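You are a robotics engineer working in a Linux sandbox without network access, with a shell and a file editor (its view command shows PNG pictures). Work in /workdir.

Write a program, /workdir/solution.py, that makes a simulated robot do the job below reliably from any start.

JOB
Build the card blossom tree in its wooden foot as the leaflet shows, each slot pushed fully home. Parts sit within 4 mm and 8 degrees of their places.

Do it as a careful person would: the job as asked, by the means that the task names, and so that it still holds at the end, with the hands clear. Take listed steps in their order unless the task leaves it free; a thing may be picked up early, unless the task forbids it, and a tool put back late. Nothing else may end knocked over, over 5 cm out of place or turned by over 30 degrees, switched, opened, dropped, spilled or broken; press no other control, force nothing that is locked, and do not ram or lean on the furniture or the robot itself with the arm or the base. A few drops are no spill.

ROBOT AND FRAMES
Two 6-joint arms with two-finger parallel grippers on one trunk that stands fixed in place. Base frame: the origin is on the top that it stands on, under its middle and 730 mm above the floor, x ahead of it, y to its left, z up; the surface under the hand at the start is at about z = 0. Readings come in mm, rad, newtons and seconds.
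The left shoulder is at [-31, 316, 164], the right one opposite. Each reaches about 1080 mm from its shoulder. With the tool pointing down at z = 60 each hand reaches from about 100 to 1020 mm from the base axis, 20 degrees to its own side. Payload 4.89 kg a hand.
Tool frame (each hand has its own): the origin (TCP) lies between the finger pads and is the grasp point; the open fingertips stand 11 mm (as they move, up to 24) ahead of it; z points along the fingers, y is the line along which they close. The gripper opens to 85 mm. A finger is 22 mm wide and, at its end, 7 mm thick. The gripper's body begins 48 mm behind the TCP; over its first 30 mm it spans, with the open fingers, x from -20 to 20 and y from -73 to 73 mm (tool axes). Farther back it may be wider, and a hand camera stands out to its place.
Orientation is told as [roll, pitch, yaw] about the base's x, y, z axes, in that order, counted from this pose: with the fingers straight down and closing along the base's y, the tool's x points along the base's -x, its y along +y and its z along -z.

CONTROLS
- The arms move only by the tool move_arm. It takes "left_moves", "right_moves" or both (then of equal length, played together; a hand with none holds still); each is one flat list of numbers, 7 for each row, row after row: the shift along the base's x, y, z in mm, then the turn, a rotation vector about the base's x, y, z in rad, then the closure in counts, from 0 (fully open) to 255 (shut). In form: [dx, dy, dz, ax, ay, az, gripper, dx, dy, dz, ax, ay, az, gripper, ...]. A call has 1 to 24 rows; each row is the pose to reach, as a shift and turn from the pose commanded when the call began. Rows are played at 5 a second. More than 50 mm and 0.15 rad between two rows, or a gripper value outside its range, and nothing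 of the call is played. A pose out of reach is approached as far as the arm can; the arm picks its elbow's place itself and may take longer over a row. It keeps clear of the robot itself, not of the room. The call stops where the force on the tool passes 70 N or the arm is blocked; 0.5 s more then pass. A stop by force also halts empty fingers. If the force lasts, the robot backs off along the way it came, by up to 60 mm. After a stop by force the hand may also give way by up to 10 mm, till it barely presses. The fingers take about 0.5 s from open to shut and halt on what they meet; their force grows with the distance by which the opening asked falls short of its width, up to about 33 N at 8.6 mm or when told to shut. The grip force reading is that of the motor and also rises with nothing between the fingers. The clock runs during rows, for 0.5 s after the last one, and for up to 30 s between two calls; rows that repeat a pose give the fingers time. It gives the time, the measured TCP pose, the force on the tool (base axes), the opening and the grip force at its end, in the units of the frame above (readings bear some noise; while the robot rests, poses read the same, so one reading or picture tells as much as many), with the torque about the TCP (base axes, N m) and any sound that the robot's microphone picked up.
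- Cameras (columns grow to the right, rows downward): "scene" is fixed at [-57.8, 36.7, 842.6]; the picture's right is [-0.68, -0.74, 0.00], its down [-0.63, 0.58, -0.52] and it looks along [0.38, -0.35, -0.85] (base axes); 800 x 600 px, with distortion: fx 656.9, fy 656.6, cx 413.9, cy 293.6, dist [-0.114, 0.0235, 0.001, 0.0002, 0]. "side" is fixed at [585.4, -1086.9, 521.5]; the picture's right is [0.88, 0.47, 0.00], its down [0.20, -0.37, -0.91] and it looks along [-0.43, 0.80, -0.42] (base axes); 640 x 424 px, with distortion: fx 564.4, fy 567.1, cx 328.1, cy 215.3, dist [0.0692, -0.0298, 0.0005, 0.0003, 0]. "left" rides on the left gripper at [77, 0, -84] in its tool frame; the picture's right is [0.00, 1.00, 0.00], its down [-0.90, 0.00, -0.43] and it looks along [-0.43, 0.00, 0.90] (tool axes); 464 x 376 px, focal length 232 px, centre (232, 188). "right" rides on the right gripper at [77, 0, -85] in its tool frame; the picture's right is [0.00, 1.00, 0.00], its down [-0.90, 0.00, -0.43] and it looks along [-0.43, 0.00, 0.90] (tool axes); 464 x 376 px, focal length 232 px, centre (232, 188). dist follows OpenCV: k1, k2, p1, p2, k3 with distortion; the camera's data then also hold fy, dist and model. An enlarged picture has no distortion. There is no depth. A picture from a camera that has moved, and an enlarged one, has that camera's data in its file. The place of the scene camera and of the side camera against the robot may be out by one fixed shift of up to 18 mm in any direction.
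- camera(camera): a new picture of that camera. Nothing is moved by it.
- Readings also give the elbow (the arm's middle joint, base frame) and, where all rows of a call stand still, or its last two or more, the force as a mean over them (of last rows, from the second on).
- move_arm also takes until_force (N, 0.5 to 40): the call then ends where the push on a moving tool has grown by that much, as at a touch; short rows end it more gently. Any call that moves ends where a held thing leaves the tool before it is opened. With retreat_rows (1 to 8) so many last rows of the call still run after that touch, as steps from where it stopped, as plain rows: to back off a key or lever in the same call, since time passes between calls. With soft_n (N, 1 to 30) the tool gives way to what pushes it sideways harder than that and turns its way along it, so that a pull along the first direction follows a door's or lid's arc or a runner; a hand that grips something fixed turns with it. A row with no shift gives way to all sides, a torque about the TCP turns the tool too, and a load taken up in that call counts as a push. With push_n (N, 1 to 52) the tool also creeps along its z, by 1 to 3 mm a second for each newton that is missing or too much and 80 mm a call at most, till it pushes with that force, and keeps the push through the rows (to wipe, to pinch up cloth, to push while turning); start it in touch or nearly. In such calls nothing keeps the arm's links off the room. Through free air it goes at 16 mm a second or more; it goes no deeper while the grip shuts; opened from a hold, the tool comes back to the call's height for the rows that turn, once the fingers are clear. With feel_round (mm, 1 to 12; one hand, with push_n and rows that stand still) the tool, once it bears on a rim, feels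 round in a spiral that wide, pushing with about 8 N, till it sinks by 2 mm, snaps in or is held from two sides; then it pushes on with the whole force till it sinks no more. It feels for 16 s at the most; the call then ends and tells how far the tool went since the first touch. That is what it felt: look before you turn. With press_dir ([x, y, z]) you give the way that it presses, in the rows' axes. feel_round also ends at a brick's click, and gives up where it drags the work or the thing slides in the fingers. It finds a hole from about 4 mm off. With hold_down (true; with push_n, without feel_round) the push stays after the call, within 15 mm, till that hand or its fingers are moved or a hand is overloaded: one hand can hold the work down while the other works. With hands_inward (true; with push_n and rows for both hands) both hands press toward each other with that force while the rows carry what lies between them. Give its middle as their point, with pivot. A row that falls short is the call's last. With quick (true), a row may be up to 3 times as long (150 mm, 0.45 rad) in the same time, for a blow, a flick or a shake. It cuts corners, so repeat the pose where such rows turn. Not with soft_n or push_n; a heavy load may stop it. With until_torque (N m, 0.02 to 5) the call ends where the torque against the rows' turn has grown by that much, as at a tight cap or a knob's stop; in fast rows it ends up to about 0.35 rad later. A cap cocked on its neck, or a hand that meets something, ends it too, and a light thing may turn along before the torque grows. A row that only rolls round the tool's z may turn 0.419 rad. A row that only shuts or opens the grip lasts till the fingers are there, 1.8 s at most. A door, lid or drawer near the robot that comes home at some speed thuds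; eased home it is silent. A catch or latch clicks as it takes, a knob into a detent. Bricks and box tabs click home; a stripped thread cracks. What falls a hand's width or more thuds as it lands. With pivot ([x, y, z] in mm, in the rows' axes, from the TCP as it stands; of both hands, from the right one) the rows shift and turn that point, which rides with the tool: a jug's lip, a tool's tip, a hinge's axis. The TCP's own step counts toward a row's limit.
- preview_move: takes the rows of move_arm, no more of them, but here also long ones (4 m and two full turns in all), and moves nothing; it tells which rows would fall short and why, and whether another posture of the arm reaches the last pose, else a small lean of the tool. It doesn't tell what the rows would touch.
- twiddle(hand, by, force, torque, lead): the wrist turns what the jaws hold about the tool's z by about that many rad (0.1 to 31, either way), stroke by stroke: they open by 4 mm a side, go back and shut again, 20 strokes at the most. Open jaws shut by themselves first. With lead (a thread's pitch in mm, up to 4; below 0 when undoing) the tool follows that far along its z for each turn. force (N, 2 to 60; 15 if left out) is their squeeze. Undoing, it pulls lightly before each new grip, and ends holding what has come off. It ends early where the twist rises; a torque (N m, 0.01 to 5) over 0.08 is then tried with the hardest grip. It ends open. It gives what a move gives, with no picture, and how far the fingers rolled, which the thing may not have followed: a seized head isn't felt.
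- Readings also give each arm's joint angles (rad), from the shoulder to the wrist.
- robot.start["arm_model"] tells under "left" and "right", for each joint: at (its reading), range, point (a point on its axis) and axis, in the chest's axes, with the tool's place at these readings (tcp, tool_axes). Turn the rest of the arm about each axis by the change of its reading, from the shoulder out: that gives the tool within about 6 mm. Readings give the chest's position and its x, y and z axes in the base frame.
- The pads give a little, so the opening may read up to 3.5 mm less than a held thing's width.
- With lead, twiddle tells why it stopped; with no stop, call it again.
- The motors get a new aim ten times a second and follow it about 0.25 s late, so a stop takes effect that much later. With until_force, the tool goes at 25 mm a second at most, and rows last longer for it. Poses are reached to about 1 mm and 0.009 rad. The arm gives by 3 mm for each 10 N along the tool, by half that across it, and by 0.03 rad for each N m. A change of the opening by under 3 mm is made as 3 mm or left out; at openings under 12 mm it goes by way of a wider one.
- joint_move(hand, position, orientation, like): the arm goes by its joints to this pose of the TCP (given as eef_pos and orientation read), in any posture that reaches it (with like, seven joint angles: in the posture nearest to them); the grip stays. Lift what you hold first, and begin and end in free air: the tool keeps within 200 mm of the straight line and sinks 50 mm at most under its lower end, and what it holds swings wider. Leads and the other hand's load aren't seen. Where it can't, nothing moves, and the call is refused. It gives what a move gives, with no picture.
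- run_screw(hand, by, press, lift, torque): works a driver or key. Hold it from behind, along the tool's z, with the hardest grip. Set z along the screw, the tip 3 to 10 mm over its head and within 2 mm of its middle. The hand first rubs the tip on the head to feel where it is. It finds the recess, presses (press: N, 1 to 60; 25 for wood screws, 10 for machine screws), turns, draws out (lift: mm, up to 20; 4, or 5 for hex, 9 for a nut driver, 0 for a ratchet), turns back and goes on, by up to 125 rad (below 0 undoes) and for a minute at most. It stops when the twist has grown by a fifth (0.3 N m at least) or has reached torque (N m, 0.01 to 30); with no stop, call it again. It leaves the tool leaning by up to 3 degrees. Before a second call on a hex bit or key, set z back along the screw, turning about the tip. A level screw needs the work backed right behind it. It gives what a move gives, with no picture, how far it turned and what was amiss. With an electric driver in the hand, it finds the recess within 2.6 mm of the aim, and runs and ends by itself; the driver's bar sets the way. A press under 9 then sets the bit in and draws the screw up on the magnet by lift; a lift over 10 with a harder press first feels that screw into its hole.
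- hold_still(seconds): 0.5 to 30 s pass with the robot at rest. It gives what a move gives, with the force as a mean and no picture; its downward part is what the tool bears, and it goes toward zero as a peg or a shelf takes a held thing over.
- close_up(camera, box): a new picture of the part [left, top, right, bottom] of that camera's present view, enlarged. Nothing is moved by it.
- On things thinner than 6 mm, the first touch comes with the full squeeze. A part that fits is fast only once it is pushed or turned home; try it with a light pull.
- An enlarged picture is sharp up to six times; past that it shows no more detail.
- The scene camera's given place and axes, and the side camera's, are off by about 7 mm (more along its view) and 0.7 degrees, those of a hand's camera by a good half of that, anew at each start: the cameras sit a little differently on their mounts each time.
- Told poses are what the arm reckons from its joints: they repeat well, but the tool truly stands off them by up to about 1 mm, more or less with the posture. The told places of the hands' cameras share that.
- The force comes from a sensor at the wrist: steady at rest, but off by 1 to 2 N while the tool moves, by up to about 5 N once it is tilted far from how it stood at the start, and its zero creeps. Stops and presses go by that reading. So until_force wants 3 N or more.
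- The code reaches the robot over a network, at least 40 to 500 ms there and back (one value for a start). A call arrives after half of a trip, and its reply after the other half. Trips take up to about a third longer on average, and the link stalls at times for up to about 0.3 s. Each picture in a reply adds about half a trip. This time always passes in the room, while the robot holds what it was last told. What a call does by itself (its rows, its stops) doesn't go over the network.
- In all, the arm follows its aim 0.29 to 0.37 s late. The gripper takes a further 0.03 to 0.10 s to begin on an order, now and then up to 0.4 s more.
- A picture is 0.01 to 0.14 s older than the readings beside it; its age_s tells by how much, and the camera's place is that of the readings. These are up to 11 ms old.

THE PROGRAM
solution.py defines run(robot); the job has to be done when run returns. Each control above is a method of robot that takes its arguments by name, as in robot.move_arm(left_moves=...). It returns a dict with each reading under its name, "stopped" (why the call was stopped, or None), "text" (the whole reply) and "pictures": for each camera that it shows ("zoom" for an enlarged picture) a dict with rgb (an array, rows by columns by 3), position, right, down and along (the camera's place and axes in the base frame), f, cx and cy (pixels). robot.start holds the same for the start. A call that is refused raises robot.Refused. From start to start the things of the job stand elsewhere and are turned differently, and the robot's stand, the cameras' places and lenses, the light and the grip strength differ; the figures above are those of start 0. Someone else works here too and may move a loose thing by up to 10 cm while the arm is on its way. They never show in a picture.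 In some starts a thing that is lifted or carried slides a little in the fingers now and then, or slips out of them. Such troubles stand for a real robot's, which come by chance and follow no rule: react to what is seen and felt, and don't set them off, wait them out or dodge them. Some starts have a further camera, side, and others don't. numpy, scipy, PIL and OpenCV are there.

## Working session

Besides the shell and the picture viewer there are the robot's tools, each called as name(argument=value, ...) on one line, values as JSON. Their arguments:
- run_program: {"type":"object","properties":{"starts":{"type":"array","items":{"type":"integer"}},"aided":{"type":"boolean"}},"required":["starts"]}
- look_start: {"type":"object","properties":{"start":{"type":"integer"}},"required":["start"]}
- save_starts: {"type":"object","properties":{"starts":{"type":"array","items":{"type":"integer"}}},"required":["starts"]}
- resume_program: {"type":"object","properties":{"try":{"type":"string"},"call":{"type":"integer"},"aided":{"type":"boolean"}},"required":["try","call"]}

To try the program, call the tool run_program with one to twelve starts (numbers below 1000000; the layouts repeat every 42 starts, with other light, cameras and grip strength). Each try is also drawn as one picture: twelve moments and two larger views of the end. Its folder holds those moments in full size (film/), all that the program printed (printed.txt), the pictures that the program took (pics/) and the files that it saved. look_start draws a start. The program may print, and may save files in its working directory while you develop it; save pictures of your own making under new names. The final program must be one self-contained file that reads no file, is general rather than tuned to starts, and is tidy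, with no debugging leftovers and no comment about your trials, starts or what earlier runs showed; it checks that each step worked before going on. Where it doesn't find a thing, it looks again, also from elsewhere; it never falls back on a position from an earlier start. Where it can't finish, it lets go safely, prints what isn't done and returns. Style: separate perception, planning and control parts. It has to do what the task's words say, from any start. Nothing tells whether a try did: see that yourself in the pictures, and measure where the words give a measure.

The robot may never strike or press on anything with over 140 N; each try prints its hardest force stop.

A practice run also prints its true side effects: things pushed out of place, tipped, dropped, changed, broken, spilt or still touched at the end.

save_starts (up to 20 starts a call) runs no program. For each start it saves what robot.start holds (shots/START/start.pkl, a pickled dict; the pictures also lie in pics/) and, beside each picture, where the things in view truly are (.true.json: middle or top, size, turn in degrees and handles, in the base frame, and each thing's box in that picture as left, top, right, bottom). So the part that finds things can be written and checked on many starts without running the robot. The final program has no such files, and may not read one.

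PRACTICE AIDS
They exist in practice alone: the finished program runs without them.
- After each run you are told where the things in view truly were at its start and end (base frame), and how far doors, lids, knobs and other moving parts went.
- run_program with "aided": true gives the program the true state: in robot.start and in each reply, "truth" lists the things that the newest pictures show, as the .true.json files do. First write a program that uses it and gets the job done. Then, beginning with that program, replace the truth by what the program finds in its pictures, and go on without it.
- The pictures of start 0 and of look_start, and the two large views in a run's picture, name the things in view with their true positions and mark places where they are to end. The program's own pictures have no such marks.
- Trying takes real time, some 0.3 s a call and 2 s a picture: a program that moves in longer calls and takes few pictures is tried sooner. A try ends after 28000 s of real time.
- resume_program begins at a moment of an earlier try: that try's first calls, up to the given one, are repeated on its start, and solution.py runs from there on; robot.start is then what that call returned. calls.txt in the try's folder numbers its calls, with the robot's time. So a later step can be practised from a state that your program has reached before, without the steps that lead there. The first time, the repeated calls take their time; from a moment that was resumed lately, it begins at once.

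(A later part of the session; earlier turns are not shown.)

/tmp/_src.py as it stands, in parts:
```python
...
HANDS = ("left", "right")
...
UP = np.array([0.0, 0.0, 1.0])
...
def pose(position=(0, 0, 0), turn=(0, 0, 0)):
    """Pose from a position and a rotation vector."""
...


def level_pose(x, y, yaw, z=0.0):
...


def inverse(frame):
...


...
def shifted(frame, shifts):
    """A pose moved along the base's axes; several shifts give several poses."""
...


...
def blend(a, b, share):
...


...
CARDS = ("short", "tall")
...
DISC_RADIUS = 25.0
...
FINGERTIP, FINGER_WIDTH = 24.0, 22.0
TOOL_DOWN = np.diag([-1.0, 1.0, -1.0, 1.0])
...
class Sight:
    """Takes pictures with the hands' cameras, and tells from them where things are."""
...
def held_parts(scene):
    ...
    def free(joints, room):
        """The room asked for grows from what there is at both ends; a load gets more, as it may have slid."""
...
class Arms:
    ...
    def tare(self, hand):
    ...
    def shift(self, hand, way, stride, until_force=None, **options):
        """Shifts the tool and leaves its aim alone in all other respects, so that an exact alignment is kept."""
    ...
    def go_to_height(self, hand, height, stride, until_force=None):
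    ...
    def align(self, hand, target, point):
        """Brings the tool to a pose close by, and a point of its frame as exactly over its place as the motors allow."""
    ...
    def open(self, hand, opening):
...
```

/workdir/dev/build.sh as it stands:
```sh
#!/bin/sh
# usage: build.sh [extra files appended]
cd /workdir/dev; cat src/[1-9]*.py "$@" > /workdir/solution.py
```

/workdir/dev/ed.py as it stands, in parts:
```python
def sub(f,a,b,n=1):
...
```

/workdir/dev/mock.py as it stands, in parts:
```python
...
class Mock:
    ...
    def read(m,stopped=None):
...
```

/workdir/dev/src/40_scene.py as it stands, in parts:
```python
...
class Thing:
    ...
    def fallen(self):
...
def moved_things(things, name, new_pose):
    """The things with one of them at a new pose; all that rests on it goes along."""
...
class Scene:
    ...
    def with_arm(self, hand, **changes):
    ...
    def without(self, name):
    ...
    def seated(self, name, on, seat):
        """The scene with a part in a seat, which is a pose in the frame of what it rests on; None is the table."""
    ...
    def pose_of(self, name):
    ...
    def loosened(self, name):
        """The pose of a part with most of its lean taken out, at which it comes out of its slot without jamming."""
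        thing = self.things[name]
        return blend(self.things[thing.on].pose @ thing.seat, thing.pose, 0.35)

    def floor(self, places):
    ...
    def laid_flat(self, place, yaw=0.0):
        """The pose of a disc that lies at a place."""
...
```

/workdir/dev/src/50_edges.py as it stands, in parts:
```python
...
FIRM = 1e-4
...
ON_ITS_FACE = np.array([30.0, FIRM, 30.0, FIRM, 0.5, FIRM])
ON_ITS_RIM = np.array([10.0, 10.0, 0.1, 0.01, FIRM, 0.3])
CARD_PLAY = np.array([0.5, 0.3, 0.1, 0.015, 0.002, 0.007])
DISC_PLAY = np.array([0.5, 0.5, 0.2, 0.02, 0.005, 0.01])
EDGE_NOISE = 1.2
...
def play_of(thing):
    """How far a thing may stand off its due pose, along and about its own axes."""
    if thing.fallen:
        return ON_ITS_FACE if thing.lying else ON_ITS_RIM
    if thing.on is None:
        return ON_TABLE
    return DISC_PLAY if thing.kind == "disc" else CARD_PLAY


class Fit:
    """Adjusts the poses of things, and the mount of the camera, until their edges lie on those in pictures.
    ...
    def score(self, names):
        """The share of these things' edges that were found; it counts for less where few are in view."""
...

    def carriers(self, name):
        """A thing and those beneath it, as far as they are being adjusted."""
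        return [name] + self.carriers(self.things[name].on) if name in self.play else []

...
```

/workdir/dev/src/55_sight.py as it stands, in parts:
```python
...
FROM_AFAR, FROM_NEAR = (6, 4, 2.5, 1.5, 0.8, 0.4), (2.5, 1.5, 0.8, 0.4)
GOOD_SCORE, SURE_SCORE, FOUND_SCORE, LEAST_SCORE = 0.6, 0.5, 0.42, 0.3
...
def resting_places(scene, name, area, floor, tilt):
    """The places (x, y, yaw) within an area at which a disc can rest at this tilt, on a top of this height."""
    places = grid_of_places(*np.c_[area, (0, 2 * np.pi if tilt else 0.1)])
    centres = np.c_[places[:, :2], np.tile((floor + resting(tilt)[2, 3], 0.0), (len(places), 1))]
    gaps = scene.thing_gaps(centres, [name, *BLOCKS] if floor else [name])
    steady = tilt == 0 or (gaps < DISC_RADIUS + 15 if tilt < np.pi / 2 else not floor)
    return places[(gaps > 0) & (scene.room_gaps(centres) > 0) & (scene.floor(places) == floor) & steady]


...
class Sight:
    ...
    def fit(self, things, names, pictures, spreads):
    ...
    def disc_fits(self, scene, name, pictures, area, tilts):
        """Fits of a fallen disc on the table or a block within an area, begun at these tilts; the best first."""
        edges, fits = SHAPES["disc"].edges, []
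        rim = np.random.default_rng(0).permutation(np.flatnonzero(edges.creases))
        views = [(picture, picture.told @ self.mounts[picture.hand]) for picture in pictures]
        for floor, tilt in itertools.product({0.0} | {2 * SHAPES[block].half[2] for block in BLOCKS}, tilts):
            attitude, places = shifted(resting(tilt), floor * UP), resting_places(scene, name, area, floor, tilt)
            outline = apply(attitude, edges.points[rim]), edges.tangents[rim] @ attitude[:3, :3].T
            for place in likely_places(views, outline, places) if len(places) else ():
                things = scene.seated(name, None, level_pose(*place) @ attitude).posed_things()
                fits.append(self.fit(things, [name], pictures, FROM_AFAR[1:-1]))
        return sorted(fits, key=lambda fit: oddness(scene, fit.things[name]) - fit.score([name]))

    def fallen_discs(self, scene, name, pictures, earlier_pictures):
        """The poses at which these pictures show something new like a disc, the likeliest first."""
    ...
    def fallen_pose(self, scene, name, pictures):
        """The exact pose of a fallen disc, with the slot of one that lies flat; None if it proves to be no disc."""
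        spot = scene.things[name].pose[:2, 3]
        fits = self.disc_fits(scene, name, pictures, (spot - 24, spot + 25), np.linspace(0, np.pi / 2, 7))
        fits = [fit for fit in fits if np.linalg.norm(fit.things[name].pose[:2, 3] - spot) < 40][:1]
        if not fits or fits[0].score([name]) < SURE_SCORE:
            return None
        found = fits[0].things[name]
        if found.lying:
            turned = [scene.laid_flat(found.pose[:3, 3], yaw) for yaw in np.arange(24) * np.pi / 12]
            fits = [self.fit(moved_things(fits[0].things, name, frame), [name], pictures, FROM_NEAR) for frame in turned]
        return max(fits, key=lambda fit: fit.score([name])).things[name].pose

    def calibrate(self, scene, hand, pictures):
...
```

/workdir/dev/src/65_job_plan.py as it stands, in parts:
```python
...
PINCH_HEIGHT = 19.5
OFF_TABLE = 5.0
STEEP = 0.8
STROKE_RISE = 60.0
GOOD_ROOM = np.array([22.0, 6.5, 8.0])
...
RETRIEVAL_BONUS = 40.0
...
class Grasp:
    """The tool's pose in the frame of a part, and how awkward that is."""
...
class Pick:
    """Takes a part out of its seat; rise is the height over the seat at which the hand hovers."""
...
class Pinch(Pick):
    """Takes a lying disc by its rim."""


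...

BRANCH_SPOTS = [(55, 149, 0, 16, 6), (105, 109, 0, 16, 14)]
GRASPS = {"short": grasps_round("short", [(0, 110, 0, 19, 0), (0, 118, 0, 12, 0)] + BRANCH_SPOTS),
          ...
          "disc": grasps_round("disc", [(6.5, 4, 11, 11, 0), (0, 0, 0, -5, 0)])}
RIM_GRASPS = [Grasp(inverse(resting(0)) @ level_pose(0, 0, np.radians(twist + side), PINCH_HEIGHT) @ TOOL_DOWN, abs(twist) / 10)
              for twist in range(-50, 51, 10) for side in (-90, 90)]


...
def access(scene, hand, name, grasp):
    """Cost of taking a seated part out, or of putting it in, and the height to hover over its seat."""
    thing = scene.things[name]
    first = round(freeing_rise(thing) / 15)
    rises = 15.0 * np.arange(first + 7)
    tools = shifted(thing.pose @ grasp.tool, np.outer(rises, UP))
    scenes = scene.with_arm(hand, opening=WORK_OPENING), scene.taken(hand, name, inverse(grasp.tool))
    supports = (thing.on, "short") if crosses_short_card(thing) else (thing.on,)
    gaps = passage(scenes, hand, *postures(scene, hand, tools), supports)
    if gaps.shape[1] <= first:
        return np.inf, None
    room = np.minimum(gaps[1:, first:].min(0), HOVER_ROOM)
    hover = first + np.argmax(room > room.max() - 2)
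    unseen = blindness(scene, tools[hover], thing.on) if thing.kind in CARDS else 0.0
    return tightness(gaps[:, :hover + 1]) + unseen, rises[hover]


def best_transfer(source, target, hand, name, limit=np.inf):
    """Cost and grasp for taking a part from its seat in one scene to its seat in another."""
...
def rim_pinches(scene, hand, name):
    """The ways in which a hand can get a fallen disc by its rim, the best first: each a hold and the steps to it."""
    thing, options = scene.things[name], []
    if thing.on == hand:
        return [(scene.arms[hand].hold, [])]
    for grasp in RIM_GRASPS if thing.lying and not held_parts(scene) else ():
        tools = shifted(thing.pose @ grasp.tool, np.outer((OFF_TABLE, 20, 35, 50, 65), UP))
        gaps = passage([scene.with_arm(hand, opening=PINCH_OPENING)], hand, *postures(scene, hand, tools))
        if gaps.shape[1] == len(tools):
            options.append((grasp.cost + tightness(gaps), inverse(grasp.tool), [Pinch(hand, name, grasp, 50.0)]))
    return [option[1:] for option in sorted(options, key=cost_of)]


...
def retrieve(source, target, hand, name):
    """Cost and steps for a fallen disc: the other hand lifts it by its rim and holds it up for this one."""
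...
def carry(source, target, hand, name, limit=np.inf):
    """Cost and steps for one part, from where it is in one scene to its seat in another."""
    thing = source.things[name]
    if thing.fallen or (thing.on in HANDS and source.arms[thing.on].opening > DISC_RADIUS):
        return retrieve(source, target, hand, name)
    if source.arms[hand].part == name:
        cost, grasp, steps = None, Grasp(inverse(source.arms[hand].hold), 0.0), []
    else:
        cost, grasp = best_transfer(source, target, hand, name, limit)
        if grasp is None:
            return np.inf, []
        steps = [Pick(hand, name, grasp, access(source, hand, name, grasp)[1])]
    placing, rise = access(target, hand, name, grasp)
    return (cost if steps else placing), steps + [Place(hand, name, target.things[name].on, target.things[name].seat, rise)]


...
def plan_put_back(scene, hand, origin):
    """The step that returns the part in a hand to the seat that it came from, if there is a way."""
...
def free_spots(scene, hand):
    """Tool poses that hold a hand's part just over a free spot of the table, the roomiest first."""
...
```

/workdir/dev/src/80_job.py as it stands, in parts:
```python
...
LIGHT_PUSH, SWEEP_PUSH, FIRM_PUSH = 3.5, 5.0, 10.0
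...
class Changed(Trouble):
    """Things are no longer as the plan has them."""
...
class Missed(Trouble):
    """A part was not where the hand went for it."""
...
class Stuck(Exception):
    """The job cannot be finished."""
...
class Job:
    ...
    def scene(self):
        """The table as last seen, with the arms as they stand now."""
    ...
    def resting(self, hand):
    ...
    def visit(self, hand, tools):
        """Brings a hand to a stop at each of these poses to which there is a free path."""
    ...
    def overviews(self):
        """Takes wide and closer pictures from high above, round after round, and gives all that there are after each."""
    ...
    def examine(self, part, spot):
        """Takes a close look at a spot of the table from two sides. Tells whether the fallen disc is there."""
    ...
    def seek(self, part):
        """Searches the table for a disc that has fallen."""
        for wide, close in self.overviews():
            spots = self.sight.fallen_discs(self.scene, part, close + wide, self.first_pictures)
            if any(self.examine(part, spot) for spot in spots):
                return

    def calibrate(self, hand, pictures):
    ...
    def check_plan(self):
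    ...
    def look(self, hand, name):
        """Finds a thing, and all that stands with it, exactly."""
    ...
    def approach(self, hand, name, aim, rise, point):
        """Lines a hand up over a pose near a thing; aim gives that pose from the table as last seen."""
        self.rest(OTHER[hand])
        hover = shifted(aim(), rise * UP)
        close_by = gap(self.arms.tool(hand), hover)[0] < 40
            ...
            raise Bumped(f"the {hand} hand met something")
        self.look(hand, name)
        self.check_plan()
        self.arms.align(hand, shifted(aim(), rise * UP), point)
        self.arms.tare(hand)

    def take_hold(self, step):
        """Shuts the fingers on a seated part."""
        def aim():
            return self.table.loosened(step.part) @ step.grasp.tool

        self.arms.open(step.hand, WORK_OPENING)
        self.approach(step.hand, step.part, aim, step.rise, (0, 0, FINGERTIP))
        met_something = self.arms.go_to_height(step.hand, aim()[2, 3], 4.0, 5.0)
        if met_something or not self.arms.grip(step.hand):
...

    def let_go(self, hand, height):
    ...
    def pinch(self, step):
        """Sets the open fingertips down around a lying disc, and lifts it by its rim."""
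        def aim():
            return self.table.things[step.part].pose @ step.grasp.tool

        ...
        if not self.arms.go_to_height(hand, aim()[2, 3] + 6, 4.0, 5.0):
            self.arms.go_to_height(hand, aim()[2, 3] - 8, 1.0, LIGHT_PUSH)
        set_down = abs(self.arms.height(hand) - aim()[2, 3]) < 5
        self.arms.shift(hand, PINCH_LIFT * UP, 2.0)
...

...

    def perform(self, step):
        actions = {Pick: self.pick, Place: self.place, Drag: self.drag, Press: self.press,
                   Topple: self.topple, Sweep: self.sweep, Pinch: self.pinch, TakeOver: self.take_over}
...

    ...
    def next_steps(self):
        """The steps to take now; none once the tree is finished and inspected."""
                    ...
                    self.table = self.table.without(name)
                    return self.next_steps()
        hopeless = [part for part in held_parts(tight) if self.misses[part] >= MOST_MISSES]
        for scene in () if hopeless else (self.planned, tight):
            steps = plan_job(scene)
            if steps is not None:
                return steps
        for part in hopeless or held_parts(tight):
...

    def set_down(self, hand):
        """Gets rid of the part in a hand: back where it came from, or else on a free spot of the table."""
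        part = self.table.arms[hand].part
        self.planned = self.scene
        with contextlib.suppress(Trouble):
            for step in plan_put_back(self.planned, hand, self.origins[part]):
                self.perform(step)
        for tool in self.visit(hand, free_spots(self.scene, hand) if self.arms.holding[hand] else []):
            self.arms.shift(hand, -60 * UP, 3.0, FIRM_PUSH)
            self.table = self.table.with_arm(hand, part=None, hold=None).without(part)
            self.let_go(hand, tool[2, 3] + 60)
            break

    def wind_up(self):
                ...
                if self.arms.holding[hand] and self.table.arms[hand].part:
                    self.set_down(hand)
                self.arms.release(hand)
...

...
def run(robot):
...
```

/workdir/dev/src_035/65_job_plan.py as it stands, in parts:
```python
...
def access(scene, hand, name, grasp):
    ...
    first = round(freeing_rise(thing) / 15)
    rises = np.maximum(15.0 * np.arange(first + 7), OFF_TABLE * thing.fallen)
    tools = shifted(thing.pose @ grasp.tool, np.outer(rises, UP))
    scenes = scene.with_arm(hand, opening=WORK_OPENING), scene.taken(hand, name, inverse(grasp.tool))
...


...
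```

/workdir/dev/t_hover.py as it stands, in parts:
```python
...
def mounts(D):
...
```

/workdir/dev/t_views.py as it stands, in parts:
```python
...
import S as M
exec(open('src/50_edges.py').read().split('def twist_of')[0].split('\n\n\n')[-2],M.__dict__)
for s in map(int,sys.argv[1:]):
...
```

```bash
cd /workdir/dev; cp -r src src_039; cat src/30_robot.py | sed -n 1,144p; grep -n "def views_of_fallen" -A22 src/60_paths.py; cat x_drop2.py; cat x_log.py
```

```text
# ======================================================================================
# Model of the robot
# ======================================================================================

ARM_BASE = np.array([60.0, -420.0, 0.0])
SHOULDER_HEIGHT, UPPER_ARM, FOREARM = 164.0, 425.0, 392.0
WRIST_SIDEWAYS, WRIST_FORWARD, TOOL_LENGTH = 134.0, 100.0, 242.0
JOINT_LOW = np.array([-2.9, -1.55, 0.22, -1.05, 0.35, -2.88])
JOINT_HIGH = np.array([2.9, 1.85, 2.78, 4.65, 2.79, 2.88])
LEAST_WRIST_REACH = 75.0
FINGERTIP, FINGER_WIDTH = 24.0, 22.0
TOOL_DOWN = np.diag([-1.0, 1.0, -1.0, 1.0])
CAMERA_MOUNT = np.array([[0, -0.902, -0.4317, 77], [1, 0, 0, 0], [0, -0.4317, 0.902, -84.5], [0, 0, 0, 1]])
CAMERA_FOCAL, CAMERA_SIZE = 232.0, np.array([464, 376])
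REST = np.array([2.1, -0.3, 0.9, 0.6, np.pi / 2, 0.0])
MIRROR = {"right": np.array([1.0, 1.0, 1.0]), "left": np.array([1.0, -1.0, 1.0])}


def arm_points(joints):
    """Joint centres and axes of the right arm; the left arm is its mirror image."""
    q = np.atleast_2d(joints).T[:, :, None]
    zero = np.zeros_like(q[0])
    ahead = np.concatenate([np.cos(q[0]), np.sin(q[0]), zero], axis=1)
    side = np.concatenate([-np.sin(q[0]), np.cos(q[0]), zero], axis=1)

    def leaning(angle):
        return np.sin(angle) * ahead + np.cos(angle) * UP

    pitch = q[1] + q[2] - q[3]
    shoulder = ARM_BASE + SHOULDER_HEIGHT * UP + 0 * ahead
    elbow = shoulder + UPPER_ARM * leaning(q[1])
    wrist = elbow + FOREARM * leaning(q[1] + q[2])
    forward = leaning(pitch + np.pi / 2)
    tool_z = np.cos(q[4]) * side - np.sin(q[4]) * leaning(pitch)
    tool_x = -np.cos(q[5]) * forward - np.sin(q[5]) * np.cross(tool_z, forward)
    return shoulder, elbow, wrist, side, forward, tool_x, tool_z


def forward_kinematics(hand, joints):
    """Tool poses (n, 4, 4) for joint angles (n, 6)."""
    _, _, wrist, side, forward, tool_x, tool_z = arm_points(joints)
    tool = np.tile(np.eye(4), (len(wrist), 1, 1))
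    tool[:, :3, 0] = tool_x * MIRROR[hand]
    tool[:, :3, 2] = tool_z * MIRROR[hand]
    tool[:, :3, 1] = np.cross(tool[:, :3, 2], tool[:, :3, 0])
    tool[:, :3, 3] = (wrist + WRIST_SIDEWAYS * side + WRIST_FORWARD * forward + TOOL_LENGTH * tool_z) * MIRROR[hand]
    return tool


def inverse_kinematics(hand, tools):
    """Joint angles (n, 6) in the posture that the arms start in, and which poses are in reach."""
    tools = np.reshape(tools, (-1, 4, 4))
    tool_x, tool_z, tcp = (tools[:, :3, column] * MIRROR[hand] for column in (0, 2, 3))
    centre = tcp - TOOL_LENGTH * tool_z - ARM_BASE - SHOULDER_HEIGHT * UP
    distance = np.maximum(np.hypot(centre[:, 0], centre[:, 1]), WRIST_SIDEWAYS)
    heading = wrap(np.arctan2(centre[:, 1], centre[:, 0]) - np.arcsin(WRIST_SIDEWAYS / distance))
    ahead = np.c_[np.cos(heading), np.sin(heading), 0 * heading]
    side = np.cross(UP, ahead)
    forward = unit(np.cross(tool_z, side))
    pitch = np.arctan2(-forward[:, 2], (forward * ahead).sum(1))
    wrist = centre - WRIST_FORWARD * forward
    reach, height = (wrist * ahead).sum(1), wrist[:, 2]
    bend = np.arccos(np.clip((reach ** 2 + height ** 2 - UPPER_ARM ** 2 - FOREARM ** 2)
                             / (2 * UPPER_ARM * FOREARM), -1, 1))
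    lean = np.arctan2(reach, height) - np.arctan2(FOREARM * np.sin(bend), UPPER_ARM + FOREARM * np.cos(bend))
    joints = np.c_[heading, lean, bend, wrap(lean + bend - pitch - 1.8) + 1.8,
                   np.arccos(np.clip((tool_z * side).sum(1), -1, 1)),
                   np.arctan2(-(tool_x * np.cross(tool_z, forward)).sum(1), -(tool_x * forward).sum(1))]
    return joints, well_posed(joints)


def well_posed(joints):
    """Which joint angles lie within their ranges and clear of singular postures."""
    lean, bend, wrist = joints[:, 1], joints[:, 2], joints[:, 3]
    reach = (UPPER_ARM * np.sin(lean) + FOREARM * np.sin(lean + bend)
             + WRIST_FORWARD * np.cos(lean + bend - wrist))
    return ((joints >= JOINT_LOW) & (joints <= JOINT_HIGH)).all(1) & (reach >= LEAST_WRIST_REACH)


def sphere_chain(start, end, radius, count):
    """Spheres (..., count, 4) that cover a capsule."""
    start, end = np.asarray(start, float), np.asarray(end, float)
    centres = start[..., None, :] + np.linspace(0, 1, count)[:, None] * (end - start)[..., None, :]
    return np.concatenate([centres, np.full(centres.shape[:-1] + (1,), float(radius))], axis=-1)


def link_spheres(hand, joints):
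    """Spheres (n, m, 4) around an arm's visible shell, from the shoulder to the flange."""
    shoulder, elbow, wrist, side, forward, _, tool_z = arm_points(joints)
    knee = wrist + WRIST_SIDEWAYS * side
    neck = knee + WRIST_FORWARD * forward
    spheres = np.concatenate([
        sphere_chain(shoulder + 20 * side, shoulder + 158 * side, 62, 4),
        sphere_chain(shoulder + 138 * side, elbow + 138 * side, 54, 12),
        sphere_chain(elbow + 27 * side, elbow + 147 * side, 60, 4),
        sphere_chain(elbow + 7 * side, wrist + 7 * side, 44, 12),
        sphere_chain(wrist - 6 * side, knee, 43, 5),
        sphere_chain(knee - 20 * forward, neck, 43, 4),
        sphere_chain(neck - 20 * tool_z, neck + 85 * tool_z, 43, 4)], axis=1)
    spheres[..., :3] *= MIRROR[hand]
    return spheres


UPPER_LINKS, MAIN_LINKS, LOWER_LINKS, NECK_LINKS = slice(0, 16), slice(0, 35), slice(16, None), slice(37, None)


def padded(links):
    """Link spheres grown to where they meet things, which is well outside the shell of the long links."""
    return links + np.outer(np.repeat((18, 0, 31, 0, 26, 2), (1, 3, 12, 4, 12, 13)), (0, 0, 0, 1))


def hand_spheres(opening):
    """Spheres (x, y, z, radius) around the gripper and its camera, in the tool frame."""
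    share, half = opening / 85, opening / 2
    back = -13 * share ** 2
    finger = [(x, half + 6, z + back, 6.5) for x in (-5, 5) for z in (18, 8, -2, -12)]
    finger += [(0, half + 11, 6 + back, 6), (0, half + 12, -24 + back, 13),
               (0, 18, -66, 19), (0, 30, -92, 22), (-40, 9, -94, 21), (-40, 9, -114, 21)]
    finger += list(sphere_chain((0, half + 25, -26 + back), (0, 54.5 + 8 * share, -70 - 12 * share), 13, 5))
    body = [(0, 0, -105, 38), (0, 0, -130, 40), (82, 0, -101, 23), (52, 0, -116, 14)]
    return np.array(finger + [(x, -y, z, r) for x, y, z, r in finger] + body, float)


def pedestal_spheres(hand):
    spheres = np.concatenate([sphere_chain(ARM_BASE, ARM_BASE + 20 * UP, 76, 2),
                              sphere_chain(ARM_BASE + 60 * UP, ARM_BASE + 90 * UP, 66, 2),
                              sphere_chain(ARM_BASE + 128 * UP, ARM_BASE + 168 * UP, 77, 3)])
    return spheres * np.r_[MIRROR[hand], 1]


MAST_SPHERES = np.concatenate([sphere_chain((0, 0, 10), (0, 0, 40), 58, 2),
                               sphere_chain((-75, 0, 105), (0, 0, 90), 42, 3),
                               sphere_chain((15, -15, 103), (67, -15, 103), 17, 4),
                               sphere_chain((15, 15, 103), (67, 15, 103), 17, 4),
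                               sphere_chain((-15, 0, 130), (-170, 0, 900), 30, 24),
                               sphere_chain((-170, 0, 880), (-160, 0, 940), 125, 2)])
# The robot keeps its arms out of the first of these spaces, and its grippers out of both.
TRUNK_SPHERES = np.concatenate([sphere_chain((-30, 0, 200), (-50, 0, 305), 57, 3),
                                sphere_chain((-55, 0, 330), (-69, 0, 398), 46, 3)])
RESERVED_SPHERES = np.concatenate(
    [sphere_chain(ARM_BASE * MIRROR[hand] + low * UP, ARM_BASE * MIRROR[hand] + high * UP, radius, 3)
     for hand in HANDS for low, high, radius in ((0, 85, 102), (150, 183, 81))] + [TRUNK_SPHERES, MAST_SPHERES])
189:def views_of_fallen(scene, viewer, name):
190-    """Tool poses that see a fallen disc, the best first."""
191-    thing = scene.things[name]
192-    outline = apply(thing.pose, thing.shape.spheres()[:, :3])
193-    views = [view for slope in (0.5, 0.2) for view in views_around(scene, viewer, thing.pose[:3, 3], [(240, 330, 420)], slope)]
194-    return sorted(views, key=lambda tool: -share_seen(scene, viewer, tool, outline, name))
195-
196-
197-def views_of_load(scene, viewer, root):
198-    """Tool poses that see the face of the part in the other hand and a thing beneath it, the best first."""
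199-    part = scene.arms[OTHER[viewer]].part
200-    frame, shape, base = scene.pose_of(part), scene.things[part].shape, scene.things[root]
201-    centre, outline = apply(frame, shape.centre), apply(frame, shape.spheres()[:, :3])
202-    corners = apply(base.pose, base.shape.footprint + (2 * base.shape.half[2] + 2) * UP)
203-
204-    def merit(tool):
205-        way = (tool @ CAMERA_MOUNT)[:3, 3] - centre
206-        seen = share_seen(scene, viewer, tool, outline, part) * (0.6 + 0.4 * share_seen(scene, viewer, tool, corners, part))
207-        return abs(unit(way) @ frame[:3, 1]) * seen - np.linalg.norm(way) / 5000
208-
209-    choices = [viewing_tool(0.6 * centre + 0.4 * base.pose[:3, 3], *view) for view in
210-               itertools.product((300, 400, 520), np.arange(18) * np.pi / 9, (0.6, 0.8, 1.0))]
211-    rated = sorted(((merit(tool), tool) for tool in roomy_poses(scene, viewer, choices)), key=lambda pair: -pair[0])


# ---------------- development: let discs fall on purpose ----------------
DROPS=[]; ARMED=[]; N_DROPS=3
_place=Job.place
def x_place(self,step):
    _place(self,step)
    if len(DROPS)>=N_DROPS and all(p not in self.table.things or self.table.things[p].on in CARDS for p in DROPS): raise Stuck('enough')
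Job.place=x_place
_rise=Job.rise
def x_rise(self,hand):
    part=self.table.arms[hand].part
    if 'lift' in callers() and part not in CARDS and part not in DROPS and len(DROPS)<N_DROPS:
        DROPS.append(part); rng=np.random.default_rng(int(abs(self.arms.tool(hand)[0,3]*10)))
        way=self.arms.tool(hand)[:3,1]*rng.choice([-1,1])*rng.uniform(2.5,5)+rng.uniform(0,70)*UP
        self.arms.shift(hand,way,10.)
        rows=np.outer(np.arange(1,6)*8.,[0,0,1,0,0,0]); print('  drop',part,self.scene.pose_of(part)[:3,3].round(),'call',self.arms.robot.n)
        self.arms.robot.move_arm(**{f'{hand}_moves':np.c_[rows,[200,200,200,255,255]].ravel().tolist()}); self.arms.robot.hold_still(seconds=1.); self.arms.pause()
    _rise(self,hand)
Job.rise=x_rise
_grip=Arms.grip
def x_grip(self,hand,width=CARD_THICKNESS):
    r=_grip(self,hand,width)
    if width>10: print('  pinch',round(self.width(hand),1))
    return r
Arms.grip=x_grip
_ly=Sight.fallen_pose
def x_ly(self,scene,name,pictures):
    r=_ly(self,scene,name,pictures)
    if r is None: NONE.append(1)
    else: print('  fallen',len(NONE),scene.things[name].pose[:3,3].round(),r[:3,3].round(),round(np.degrees(np.arccos(min(1,abs(r[2,1])))))); NONE.clear()
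    return r
NONE=[]
Sight.fallen_pose=x_ly
_sweep=Job.sweep
def x_sweep(self,step): print('  sweep',step.hand[0],step.way.round(),'lean',round(np.degrees(np.arccos(-step.tool[2,2]))),'call',self.arms.robot.n); _sweep(self,step)
Job.sweep=x_sweep
_topple=Job.topple
def x_topple(self,step): print('  topple',step.hand[0],step.way.round(),'call',self.arms.robot.n); _topple(self,step)
Job.topple=x_topple
MOST_MISSES=3
Job.shortcomings=lambda self:[f'{p} {self.table.things[p].on if p in self.table.things else None}' for p in DROPS]
_print=print
def print(*a,**k):
    if not any(w in str(a[0]) for w in ('slipped','at call')): _print(*a,**k)


# ---------------- development logging ----------------
import pickle, time, sys, traceback
LOG=[]; MOVES=[]; SUM=[]; JOB=[]
def callers(n=6):
    f=sys._getframe(2); names=[]
    while f and len(names)<n:
        if not f.f_code.co_name.startswith(('<','x_')): names.append(f.f_code.co_name)
        f=f.f_back
    return names
def dump_scene(scene):
    return dict(things={n:(t.kind,t.pose,t.on,t.colour,t.seat) for n,t in scene.things.items()},arms={h:(a.joints,a.opening,a.part,a.hold) for h,a in scene.arms.items()})
class Spy:
    def __init__(s,robot): s.r=robot; s.start=robot.start; s.Refused=robot.Refused; s.last=robot.start; s.n=0
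    def __getattr__(s,k):
        def x_call(**kw):
            s.n+=1; s.last=r=getattr(s.r,k)(**kw)
            if k in('move_arm','hold_still'):
                MOVES.append(dict(n=s.n,kind=k,kw={a:(np.round(b[-7:],2).tolist(),len(b)//7) if a.endswith('moves') else b for a,b in kw.items()},by=callers(),
                    r={a:b for a,b in r.items() if a not in('pictures','text')},text=[l for l in r.get('text','').split('\n') if not l.startswith(('left','right','chest','clock'))]))
            return r
        return x_call
_picture=Sight.picture
def x_picture(self,scene,hand,box=None):
    p=_picture(self,scene,hand,box)
    LOG.append(dict(n=self.robot.n,hand=hand,by=callers(),truth=self.robot.last.get('truth'),mount=self.mounts[hand],**dump_scene(scene))); return p
Sight.picture=x_picture
_look=Sight.look
def x_look(self,scene,hand,root):
    f=_look(self,scene,hand,root); LOG[-1].update(root=root,score=f.score(scene.group(root)),support=f.support,shown=f.shown,fit={n:f.things[n].pose for n in f.play}); return f
Sight.look=x_look
_held=Sight.held_pose
def x_held(self,scene,viewer,part,root):
    p=_held(self,scene,viewer,part,root); print('  held',part,None if p is None else (twist_of(inverse(scene.pose_of(part))@p)*[1,1,1,57,57,57]).round(1)); return p
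Sight.held_pose=x_held
_push=Arms.push_down
def x_push(self,hand,home,force):
    n=self.robot.n; _push(self,hand,home,force); SUM.append(f"{hand[0]}{self.height(hand)-home:.1f}"+'*'*((self.robot.n-n-2)//2))
Arms.push_down=x_push
_bad=Sight.badly_seated
def x_bad(self,scene,pictures):
    r=_bad(self,scene,pictures); SUM.append(f'[{len(pictures)} views {r}]'); return r
Sight.badly_seated=x_bad
_perform=Job.perform
def x_perform(self,step):
    try: _perform(self,step)
    except Trouble: print(f"  at call {self.arms.robot.n} {type(step).__name__} {step.hand} {step.part}"); raise
    if isinstance(step,Drag): SUM.append('drag:'+self.table.root(step.part))
    if isinstance(step,Place) and SUM[-1][0]!='[': SUM[-1]+=f"/{LOG[-1].get('support',{}).get(step.part,9):.1f}"
Job.perform=x_perform
_init=Job.__init__
def x_init(self,robot): _init(self,robot); JOB.append(self)
Job.__init__=x_init
_run=run
def run(robot):
    t=time.time(); spy=Spy(robot)
    try: _run(spy)
    except Exception: print(traceback.format_exc()[-900:])
    finally:
        pickle.dump(LOG,open('log.pkl','wb')); pickle.dump(MOVES,open('moves.pkl','wb'))
        print(*SUM); print('min score',round(min([e['score'] for e in LOG if 'score' in e] or [0]),2),'calls',spy.n,'real',round(time.time()-t),'clock',JOB[0].arms.reading['clock'])
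```

```bash
cd /workdir/dev; cat ed.py; python3 - <<'E'
from ed import sub
# B: perception
sub('50_edges.py','''ON_ITS_RIM = np.array([10.0, 10.0, 0.1, 0.01, FIRM, 0.3])
''','''ON_ITS_RIM = np.array([10.0, 10.0, 0.1, 0.01, FIRM, 0.3])
ASLANT = np.array([3.0, 3.0, 3.0, 0.1, 0.2, 0.1])
''')
sub('50_edges.py','return ON_ITS_FACE if thing.lying else ON_ITS_RIM','return ON_ITS_FACE if thing.lying else ASLANT')
sub('50_edges.py','''    def carriers(self, name):''','''    def evidence(self, name):
        """How many more of a thing's edge points were found than missed."""
        return (2 * self.support[name] - 1) * self.shown[name]

    def carriers(self, name):''')
sub('55_sight.py','''    steady = tilt == 0 or (gaps < DISC_RADIUS + 15 if tilt < np.pi / 2 else not floor)
''','''    steady = tilt == 0 or (gaps < DISC_RADIUS + 15 if tilt < np.pi / 2 else gaps > 4)
''')
sub('55_sight.py','''                fits.append(self.fit(things, [name], pictures, FROM_AFAR[1:-1]))
''','''                play = {name: ON_ITS_RIM if tilt else ON_ITS_FACE}
                fits.append(Fit(things, play, pictures, self.mounts[pictures[0].hand]).run(FROM_AFAR[1:-1]))
''')
sub('55_sight.py','''"""The exact pose of a fallen disc, with the slot of one that lies flat; None if it proves to be no disc."""''',
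'''"""The exact pose of a fallen disc and its slot; None if it proves to be no disc."""''')
sub('55_sight.py','''        if found.lying:
            turned = [scene.laid_flat(found.pose[:3, 3], yaw) for yaw in np.arange(24) * np.pi / 12]
            fits = [self.fit(moved_things(fits[0].things, name, frame), [name], pictures, FROM_NEAR) for frame in turned]
        return max(fits, key=lambda fit: fit.score([name])).things[name].pose
''','''        frame = scene.laid_flat(found.pose[:3, 3]) if found.lying else found.pose
        fits = [self.fit(moved_things(fits[0].things, name, frame @ pose(turn=(0, spin, 0))), [name], pictures, FROM_NEAR)
                for spin in np.arange(24) * np.pi / 12]
        return max(fits, key=lambda fit: fit.evidence(name)).things[name].pose
''')
# scene
sub('40_scene.py','''        return blend(self.things[thing.on].pose @ thing.seat, thing.pose, 0.35)
''','''        return blend(self.things[thing.on].pose @ thing.seat, thing.pose, 0.35) if thing.on else thing.pose
''')
# C: planning
sub('65_job_plan.py','''STEEP = 0.8
''','''STEEP, UPRIGHT = 0.8, 1.35
''')
sub('65_job_plan.py','''RIM_GRASPS = [Grasp(inverse(resting(0)) @ level_pose(0, 0, np.radians(twist + side), PINCH_HEIGHT) @ TOOL_DOWN, abs(twist) / 10)
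              for twist in range(-50, 51, 10) for side in (-90, 90)]
''','''LYING_PINCHES = rim_grasps(PINCH_HEIGHT, [0])
LEANING_PINCHES = rim_grasps(PINCH_HEIGHT - 7, [0, 0.35, -0.35, 0.7, -0.7])
''')
sub('65_job_plan.py','''BRANCH_SPOTS = [''','''def rim_grasps(height, leans):
    """Grasps across a disc, from so far before its face, that leave the part opposite its slot free."""
    return [Grasp(inverse(resting(0)) @ level_pose(0, 0, np.radians(twist + side)) @ pose(turn=(0, lean, 0))
                  @ pose(height * UP) @ TOOL_DOWN, abs(twist) / 10 + 2 * abs(lean))
            for twist, side, lean in itertools.product(range(-50, 51, 10), (-90, 90), leans)]


BRANCH_SPOTS = [''')
sub('65_job_plan.py','''    rises = 15.0 * np.arange(first + 7)
''','''    rises = np.maximum(15.0 * np.arange(first + 7), OFF_TABLE * thing.fallen)
''')
sub('65_job_plan.py','''    for grasp in RIM_GRASPS if thing.lying and not held_parts(scene) else ():
        tools = shifted(thing.pose @ grasp.tool, np.outer((OFF_TABLE, 20, 35, 50, 65), UP))
''','''    for grasp in () if held_parts(scene) else LYING_PINCHES if thing.lying else LEANING_PINCHES:
        tools = shifted(thing.pose @ grasp.tool, np.outer((OFF_TABLE * thing.lying, 20, 35, 50, 65), UP))
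''')
sub('65_job_plan.py','''    if thing.fallen or (thing.on in HANDS and source.arms[thing.on].opening > DISC_RADIUS):
        return retrieve(source, target, hand, name)
''','''    if (thing.fallen and thing.tilt < UPRIGHT) or (thing.on in HANDS and source.arms[thing.on].opening > DISC_RADIUS):
        return retrieve(source, target, hand, name)
''')
sub('65_job_plan.py','''        cost, grasp = best_transfer(source, target, hand, name, limit)
        if grasp is None:
            return np.inf, []
        steps = [Pick(hand, name, grasp, access(source, hand, name, grasp)[1])]
''','''        bonus = RETRIEVAL_BONUS * thing.fallen
        cost, grasp = best_transfer(source, target, hand, name, limit + bonus)
        if grasp is None:
            return np.inf, []
        cost, steps = cost - bonus, [Pick(hand, name, grasp, access(source, hand, name, grasp)[1])]
''')
# A + control
sub('80_job.py','''        """Searches the table for a disc that has fallen."""
        for wide, close in self.overviews():
            spots = self.sight.fallen_discs(self.scene, part, close + wide, self.first_pictures)
            if any(self.examine(part, spot) for spot in spots):
                return
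''','''        """Searches for a disc that has fallen: where it was taken from, and then all over the table."""
        if self.examine(part, self.table.things[part].pose):
            return
        for wide, close in self.overviews():
            spots = self.sight.fallen_discs(self.scene, part, close + wide, self.first_pictures)
            if any(self.examine(part, spot) for spot in spots):
                return
''')
sub('80_job.py','''        """Lines a hand up over a pose near a thing; aim gives that pose from the table as last seen."""
''','''        """Lines a hand up over a pose near a thing, and tells how well that shows.

        aim gives that pose from the table as last seen.
        """
''')
sub('80_job.py','''        self.look(hand, name)
        self.check_plan()
        self.arms.align(hand, shifted(aim(), rise * UP), point)
        self.arms.tare(hand)
''','''        support = self.look(hand, name).support[name]
        self.check_plan()
        self.arms.align(hand, shifted(aim(), rise * UP), point)
        self.arms.tare(hand)
        return support
''')
sub('80_job.py','''        """Shuts the fingers on a seated part."""
''','''        """Shuts the fingers on a part's faces. One that has slipped back into its seat has to show there plainly."""
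''')
sub('80_job.py','''        self.approach(step.hand, step.part, aim, step.rise, (0, 0, FINGERTIP))
        met_something''','''        support = self.approach(step.hand, step.part, aim, step.rise, (0, 0, FINGERTIP))
        if support < GOOD_SCORE and step.part in self.origins and not self.misses[step.part]:
            raise Missed(step.part)
        met_something''')
sub('80_job.py','''        """Sets the open fingertips down around a lying disc, and lifts it by its rim."""
''','''        """Lifts a fallen disc by its rim. Around one that lies flat, the fingertips are first set down."""
''')
sub('80_job.py','''            self.arms.go_to_height(hand, aim()[2, 3] - 8, 1.0, LIGHT_PUSH)
''','''            self.arms.go_to_height(hand, aim()[2, 3] - 8 * self.table.things[step.part].lying, 1.0, LIGHT_PUSH)
''')
sub('65_job_plan.py','"""Takes a lying disc by its rim."""','"""Takes a lying or leaning disc by its rim."""')
# D
sub('80_job.py','''            return self.next_steps()
        raise Stuck("there is no way to go on")
''','''            return self.next_steps()
        for part in held_parts(tight):
            if part not in CARDS and self.lay_down(tight.things[part].on):
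                raise Changed(f"{part} had to be set down for a new grip")
        raise Stuck("there is no way to go on")
''')
sub('80_job.py','''    def set_down(self, hand):
        """Gets rid of the part in a hand: back where it came from, or else on a free spot of the table."""
        part = self.table.arms[hand].part
        self.planned = self.scene
        with contextlib.suppress(Trouble):
            for step in plan_put_back(self.planned, hand, self.origins[part]):
                self.perform(step)
        for tool in self.visit(hand, free_spots(self.scene, hand) if self.arms.holding[hand] else []):
            self.arms.shift(hand, -60 * UP, 3.0, FIRM_PUSH)
            self.table = self.table.with_arm(hand, part=None, hold=None).without(part)
            self.let_go(hand, tool[2, 3] + 60)
            break
''','''    def empty(self, hand):
        """Gets rid of the part in a hand: back where it came from, or else on the table."""
        self.planned = self.scene
        with contextlib.suppress(Trouble):
            for step in plan_put_back(self.planned, hand, self.origins[self.table.arms[hand].part]):
                self.perform(step)
        if self.arms.holding[hand]:
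            self.lay_down(hand)
''')
sub('80_job.py','                    self.set_down(hand)','                    self.empty(hand)')
sub('80_job.py','''    def perform(self, step):
''','''    def lay_down(self, hand):
        """Sets the part in a hand down on a free spot of the table. Tells whether there was one."""
        part = self.table.arms[hand].part
        for tool in self.visit(hand, free_spots(self.scene, hand)):
            self.arms.shift(hand, -60 * UP, 3.0, FIRM_PUSH)
            self.table = self.table.seated(part, None, self.scene.pose_of(part))
            self.let_go(hand, tool[2, 3] + 60)
            return True
        return False

    def perform(self, step):
''')
E
./build.sh; export OMP_NUM_THREADS=1 OPENBLAS_NUM_THREADS=1; cat mock_drop.py | head -60
```

```text
def sub(f,a,b,n=1):
    p='/workdir/dev/src/'+f; s=open(p).read(); assert s.count(a)>=1,(f,a); assert n==0 or s.count(a)==1,('many',f,a); open(p,'w').write(s.replace(a,b))
"""Mock run in which one disc falls at a chosen place."""
from mock import *
import traceback,io,contextlib
class Drop(Mock):
    lying=None; fell=False; rim=None; empty=None
    def move_arm(m,left_moves=None,right_moves=None,until_force=None,**o):
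        S=m.S; h='left' if left_moves else 'right'; by=[f.f_code.co_name for f,_ in traceback.walk_stack(None)]
        was=m.w[h]; r=Mock.move_arm(m,left_moves,right_moves,until_force); shut=(left_moves or right_moves)[-1]==255; stopped=None
        if 'place' in by and 'travel' in by and not m.fell and m.job.table.arms[h].part not in S.CARDS+(None,):
            m.count+=1
            if m.count>=m.when:
                m.fell=True; m.part=m.job.table.arms[h].part; m.empty=h; sc=m.job.scene; rng=m.rng
                for _ in range(100):
                    p=m.T[h][:2,3]+rng.normal(0,60,2); sp=np.array([[[*p,2,25]]])
                    if sc.thing_gaps(sp).min()>0 and S.sphere_gaps(sp,sc.arm_spheres('right')).min()>0 and S.sphere_gaps(sp,S.MAST_SPHERES).min()>0: break
                m.lying=S.level_pose(*p,rng.random()*6.28)@S.resting(rng.choice([0,.5,1.1,np.pi/2])); print('fell',m.lying[:3,3].round(),round(sc.thing_gaps(sp).min()))
        if shut and was>10:
            f=[f for f,_ in traceback.walk_stack(None) if f.f_code.co_name=='perform'][0]; part=f.f_locals['step'].part
            m.empty=h if 'take_hold' in by and m.lying is not None and part==m.part and not m.job.table.things[part].fallen else None
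            if 'pinch' in by: m.rim=h; m.lying=None
        if not shut and m.rim==h: m.rim=None
        if shut and m.empty==h: m.w[h]=0
        if shut and m.rim==h: m.w[h]=49
        if until_force and ('pinch' in by or 'sweep' in by):
            tips=S.placed_spheres(m.T[h][None],S.hand_spheres(m.w[h]))[0]; low=(tips[:,2]-tips[:,3]).min()+.5-(3 if 'sweep' in by else 0)
            if low<-.1: m.T[h][2,3]-=low; stopped='as much as was asked'
        return m.read(stopped)
def go2(S,s,k):
    m=Drop(S,s); m.rng=np.random.default_rng(s*100+k); m.count=0; m.when=m.rng.integers(1,20); perfect(S,m)
    S.Sight.fallen_discs=lambda s,sc,n,p,q:[m.lying] if m.lying is not None else []
    S.Sight.fallen_pose=lambda s,sc,n,p:sc.things[n].pose
    t=time.time(); o=io.StringIO()
    with contextlib.redirect_stdout(o):
        try: S.run(m)
        except Exception as e: print('EXC',traceback.format_exc()[-700:])
    L=o.getvalue().strip().split('\n')
    print(s,k,'calls',m.calls,'real',round(time.time()-t),m.worst.round(),[l[-100:] for l in L if not l.startswith('calib') and 'slipped' not in l and 'missed' not in l][:8],flush=True)
if __name__=='__main__':
    S=load_src()
    for a in sys.argv[1:]: go2(S,*map(int,(a+'.0').split('.')[:2]))
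```

```bash
cd /workdir/dev; export OMP_NUM_THREADS=1 OPENBLAS_NUM_THREADS=1; (timeout 500 python3 mock_drop.py 1 3 9 > /tmp/m1.txt 2>&1 &) ; timeout 500 python3 mock_drop.py 11 21 29 > /tmp/m2.txt 2>&1; sleep 20; cut -c1-400 /tmp/m1.txt /tmp/m2.txt; ./build.sh x_log.py x_drop2.py
```

```text
1 0 calls 555 real 26 [11. -2. 49.] ['fell [ 393. -191.   25.] 20', 'Not done: a tip of the tall card lacks its yellow disc.']
3 0 calls 395 real 21 [22. 19. 45.] ['fell [ 210. -391.   23.] 25', 'Not done: a tip of the tall card lacks its pink disc.']
9 0 calls 554 real 27 [23. -0. 46.] ['fell [ 263. -245.    2.] 28', 'Not done: a tip of the tall card lacks its white disc.']
11 0 calls 574 real 31 [13. -0. 46.] ['fell [ 301. -295.    1.] 60', 'Not done: a tip of the tall card lacks its white disc.']
21 0 calls 378 real 10 [39. 20. 37.] ['The tree is built.']
29 0 calls 543 real 36 [13. -0. 44.] ['fell [ 202. -326.   23.] 27', 'Not done: a tip of the tall card lacks its yellow disc.']
```

```bash
cd /workdir/dev; export OMP_NUM_THREADS=1 OPENBLAS_NUM_THREADS=1; python3 - <<'E'
s=open('mock_drop.py').read()
s=s.replace("S.Sight.fallen_pose=lambda s,sc,n,p:sc.things[n].pose","S.Sight.fallen_pose=lambda s,sc,n,p:sc.things[n].pose if sc.things[n].pose[2,3]<30 or sc.things[n].tilt<1.5 else None")
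open('mock_drop.py','w').write(s)
E
./build.sh; (timeout 500 python3 mock_drop.py 1 3 9 > /tmp/m1.txt 2>&1 &) ; timeout 500 python3 mock_drop.py 11 21 29 > /tmp/m2.txt 2>&1; sleep 10; cut -c1-400 /tmp/m1.txt /tmp/m2.txt; ./build.sh x_log.py x_drop2.py
```

```text
1 0 calls 465 real 17 [18. 18. 49.] ['fell [ 393. -191.   25.] 20', 'The tree is built.']
3 0 calls 437 real 20 [22. 19. 45.] ['fell [ 210. -391.   23.] 25', 'Not done: a tip of the tall card lacks its pink disc.']
9 0 calls 512 real 18 [23.  4. 46.] ['fell [ 263. -245.    2.] 28', 'The tree is built.']
11 0 calls 505 real 27 [23.  4. 46.] ['fell [ 301. -295.    1.] 60', 'The tree is built.']
21 0 calls 378 real 11 [39. 20. 37.] ['The tree is built.']
29 0 calls 422 real 16 [27. 18. 44.] ['fell [ 202. -326.   23.] 27', 'Not done: a tip of the tall card lacks its yellow disc.']
```

```bash
cd /workdir/dev; export OMP_NUM_THREADS=1 OPENBLAS_NUM_THREADS=1; ./build.sh; sed -i "s/print(s,k,'calls'/print(o.getvalue()[-700:]) if os.environ.get('V') else 0; print(s,k,'calls'/; s/^import traceback,io,contextlib/import traceback,io,contextlib,os/" mock_drop.py; V=1 timeout 500 python3 mock_drop.py 3 29 | cut -c1-300
```

```text
calib l 14
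calib r 6
fell [ 210. -391.   23.] 25
Setback: the part slipped out of the left hand.
Setback: the hand missed disc 2 of rack4.
calib i 4
Not done: a tip of the tall card lacks its pink disc.

3 0 calls 437 real 24 [22. 19. 45.] ['fell [ 210. -391.   23.] 25', 'Not done: a tip of the tall card lacks its pink disc.']
calib l 14
calib r 6
fell [ 202. -326.   23.] 27
Setback: the part slipped out of the left hand.
Setback: the hand missed disc 5 of rack5.
calib i 3
Not done: a tip of the tall card lacks its yellow disc.

29 0 calls 422 real 23 [27. 18. 44.] ['fell [ 202. -326.   23.] 27', 'Not done: a tip of the tall card lacks its yellow disc.']
```

```bash
cd /workdir/dev; export OMP_NUM_THREADS=1 OPENBLAS_NUM_THREADS=1; grep -n "def load_src" -A8 mock.py; cat src_039/[1-9]*.py > ../solution.py; V=1 timeout 500 python3 mock_drop.py 3 29 | cut -c1-300; ./build.sh
```

```text
calib l 14
calib r 6
fell [ 210. -391.   23.] 25
Setback: the part slipped out of the left hand.
Setback: the hand missed disc 2 of rack4.
calib i 4
Not done: a tip of the tall card lacks its pink disc.

3 0 calls 437 real 22 [22. 19. 45.] ['fell [ 210. -391.   23.] 25', 'Not done: a tip of the tall card lacks its pink disc.']
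calib l 14
calib r 6
fell [ 202. -326.   23.] 27
Setback: the part slipped out of the left hand.
Setback: the hand missed disc 5 of rack5.
calib i 3
Not done: a tip of the tall card lacks its yellow disc.

29 0 calls 422 real 16 [27. 18. 44.] ['fell [ 202. -326.   23.] 27', 'Not done: a tip of the tall card lacks its yellow disc.']
```

```bash
cd /workdir/dev; ./build.sh x_log.py x_drop2.py
```

```text
(no output)
```

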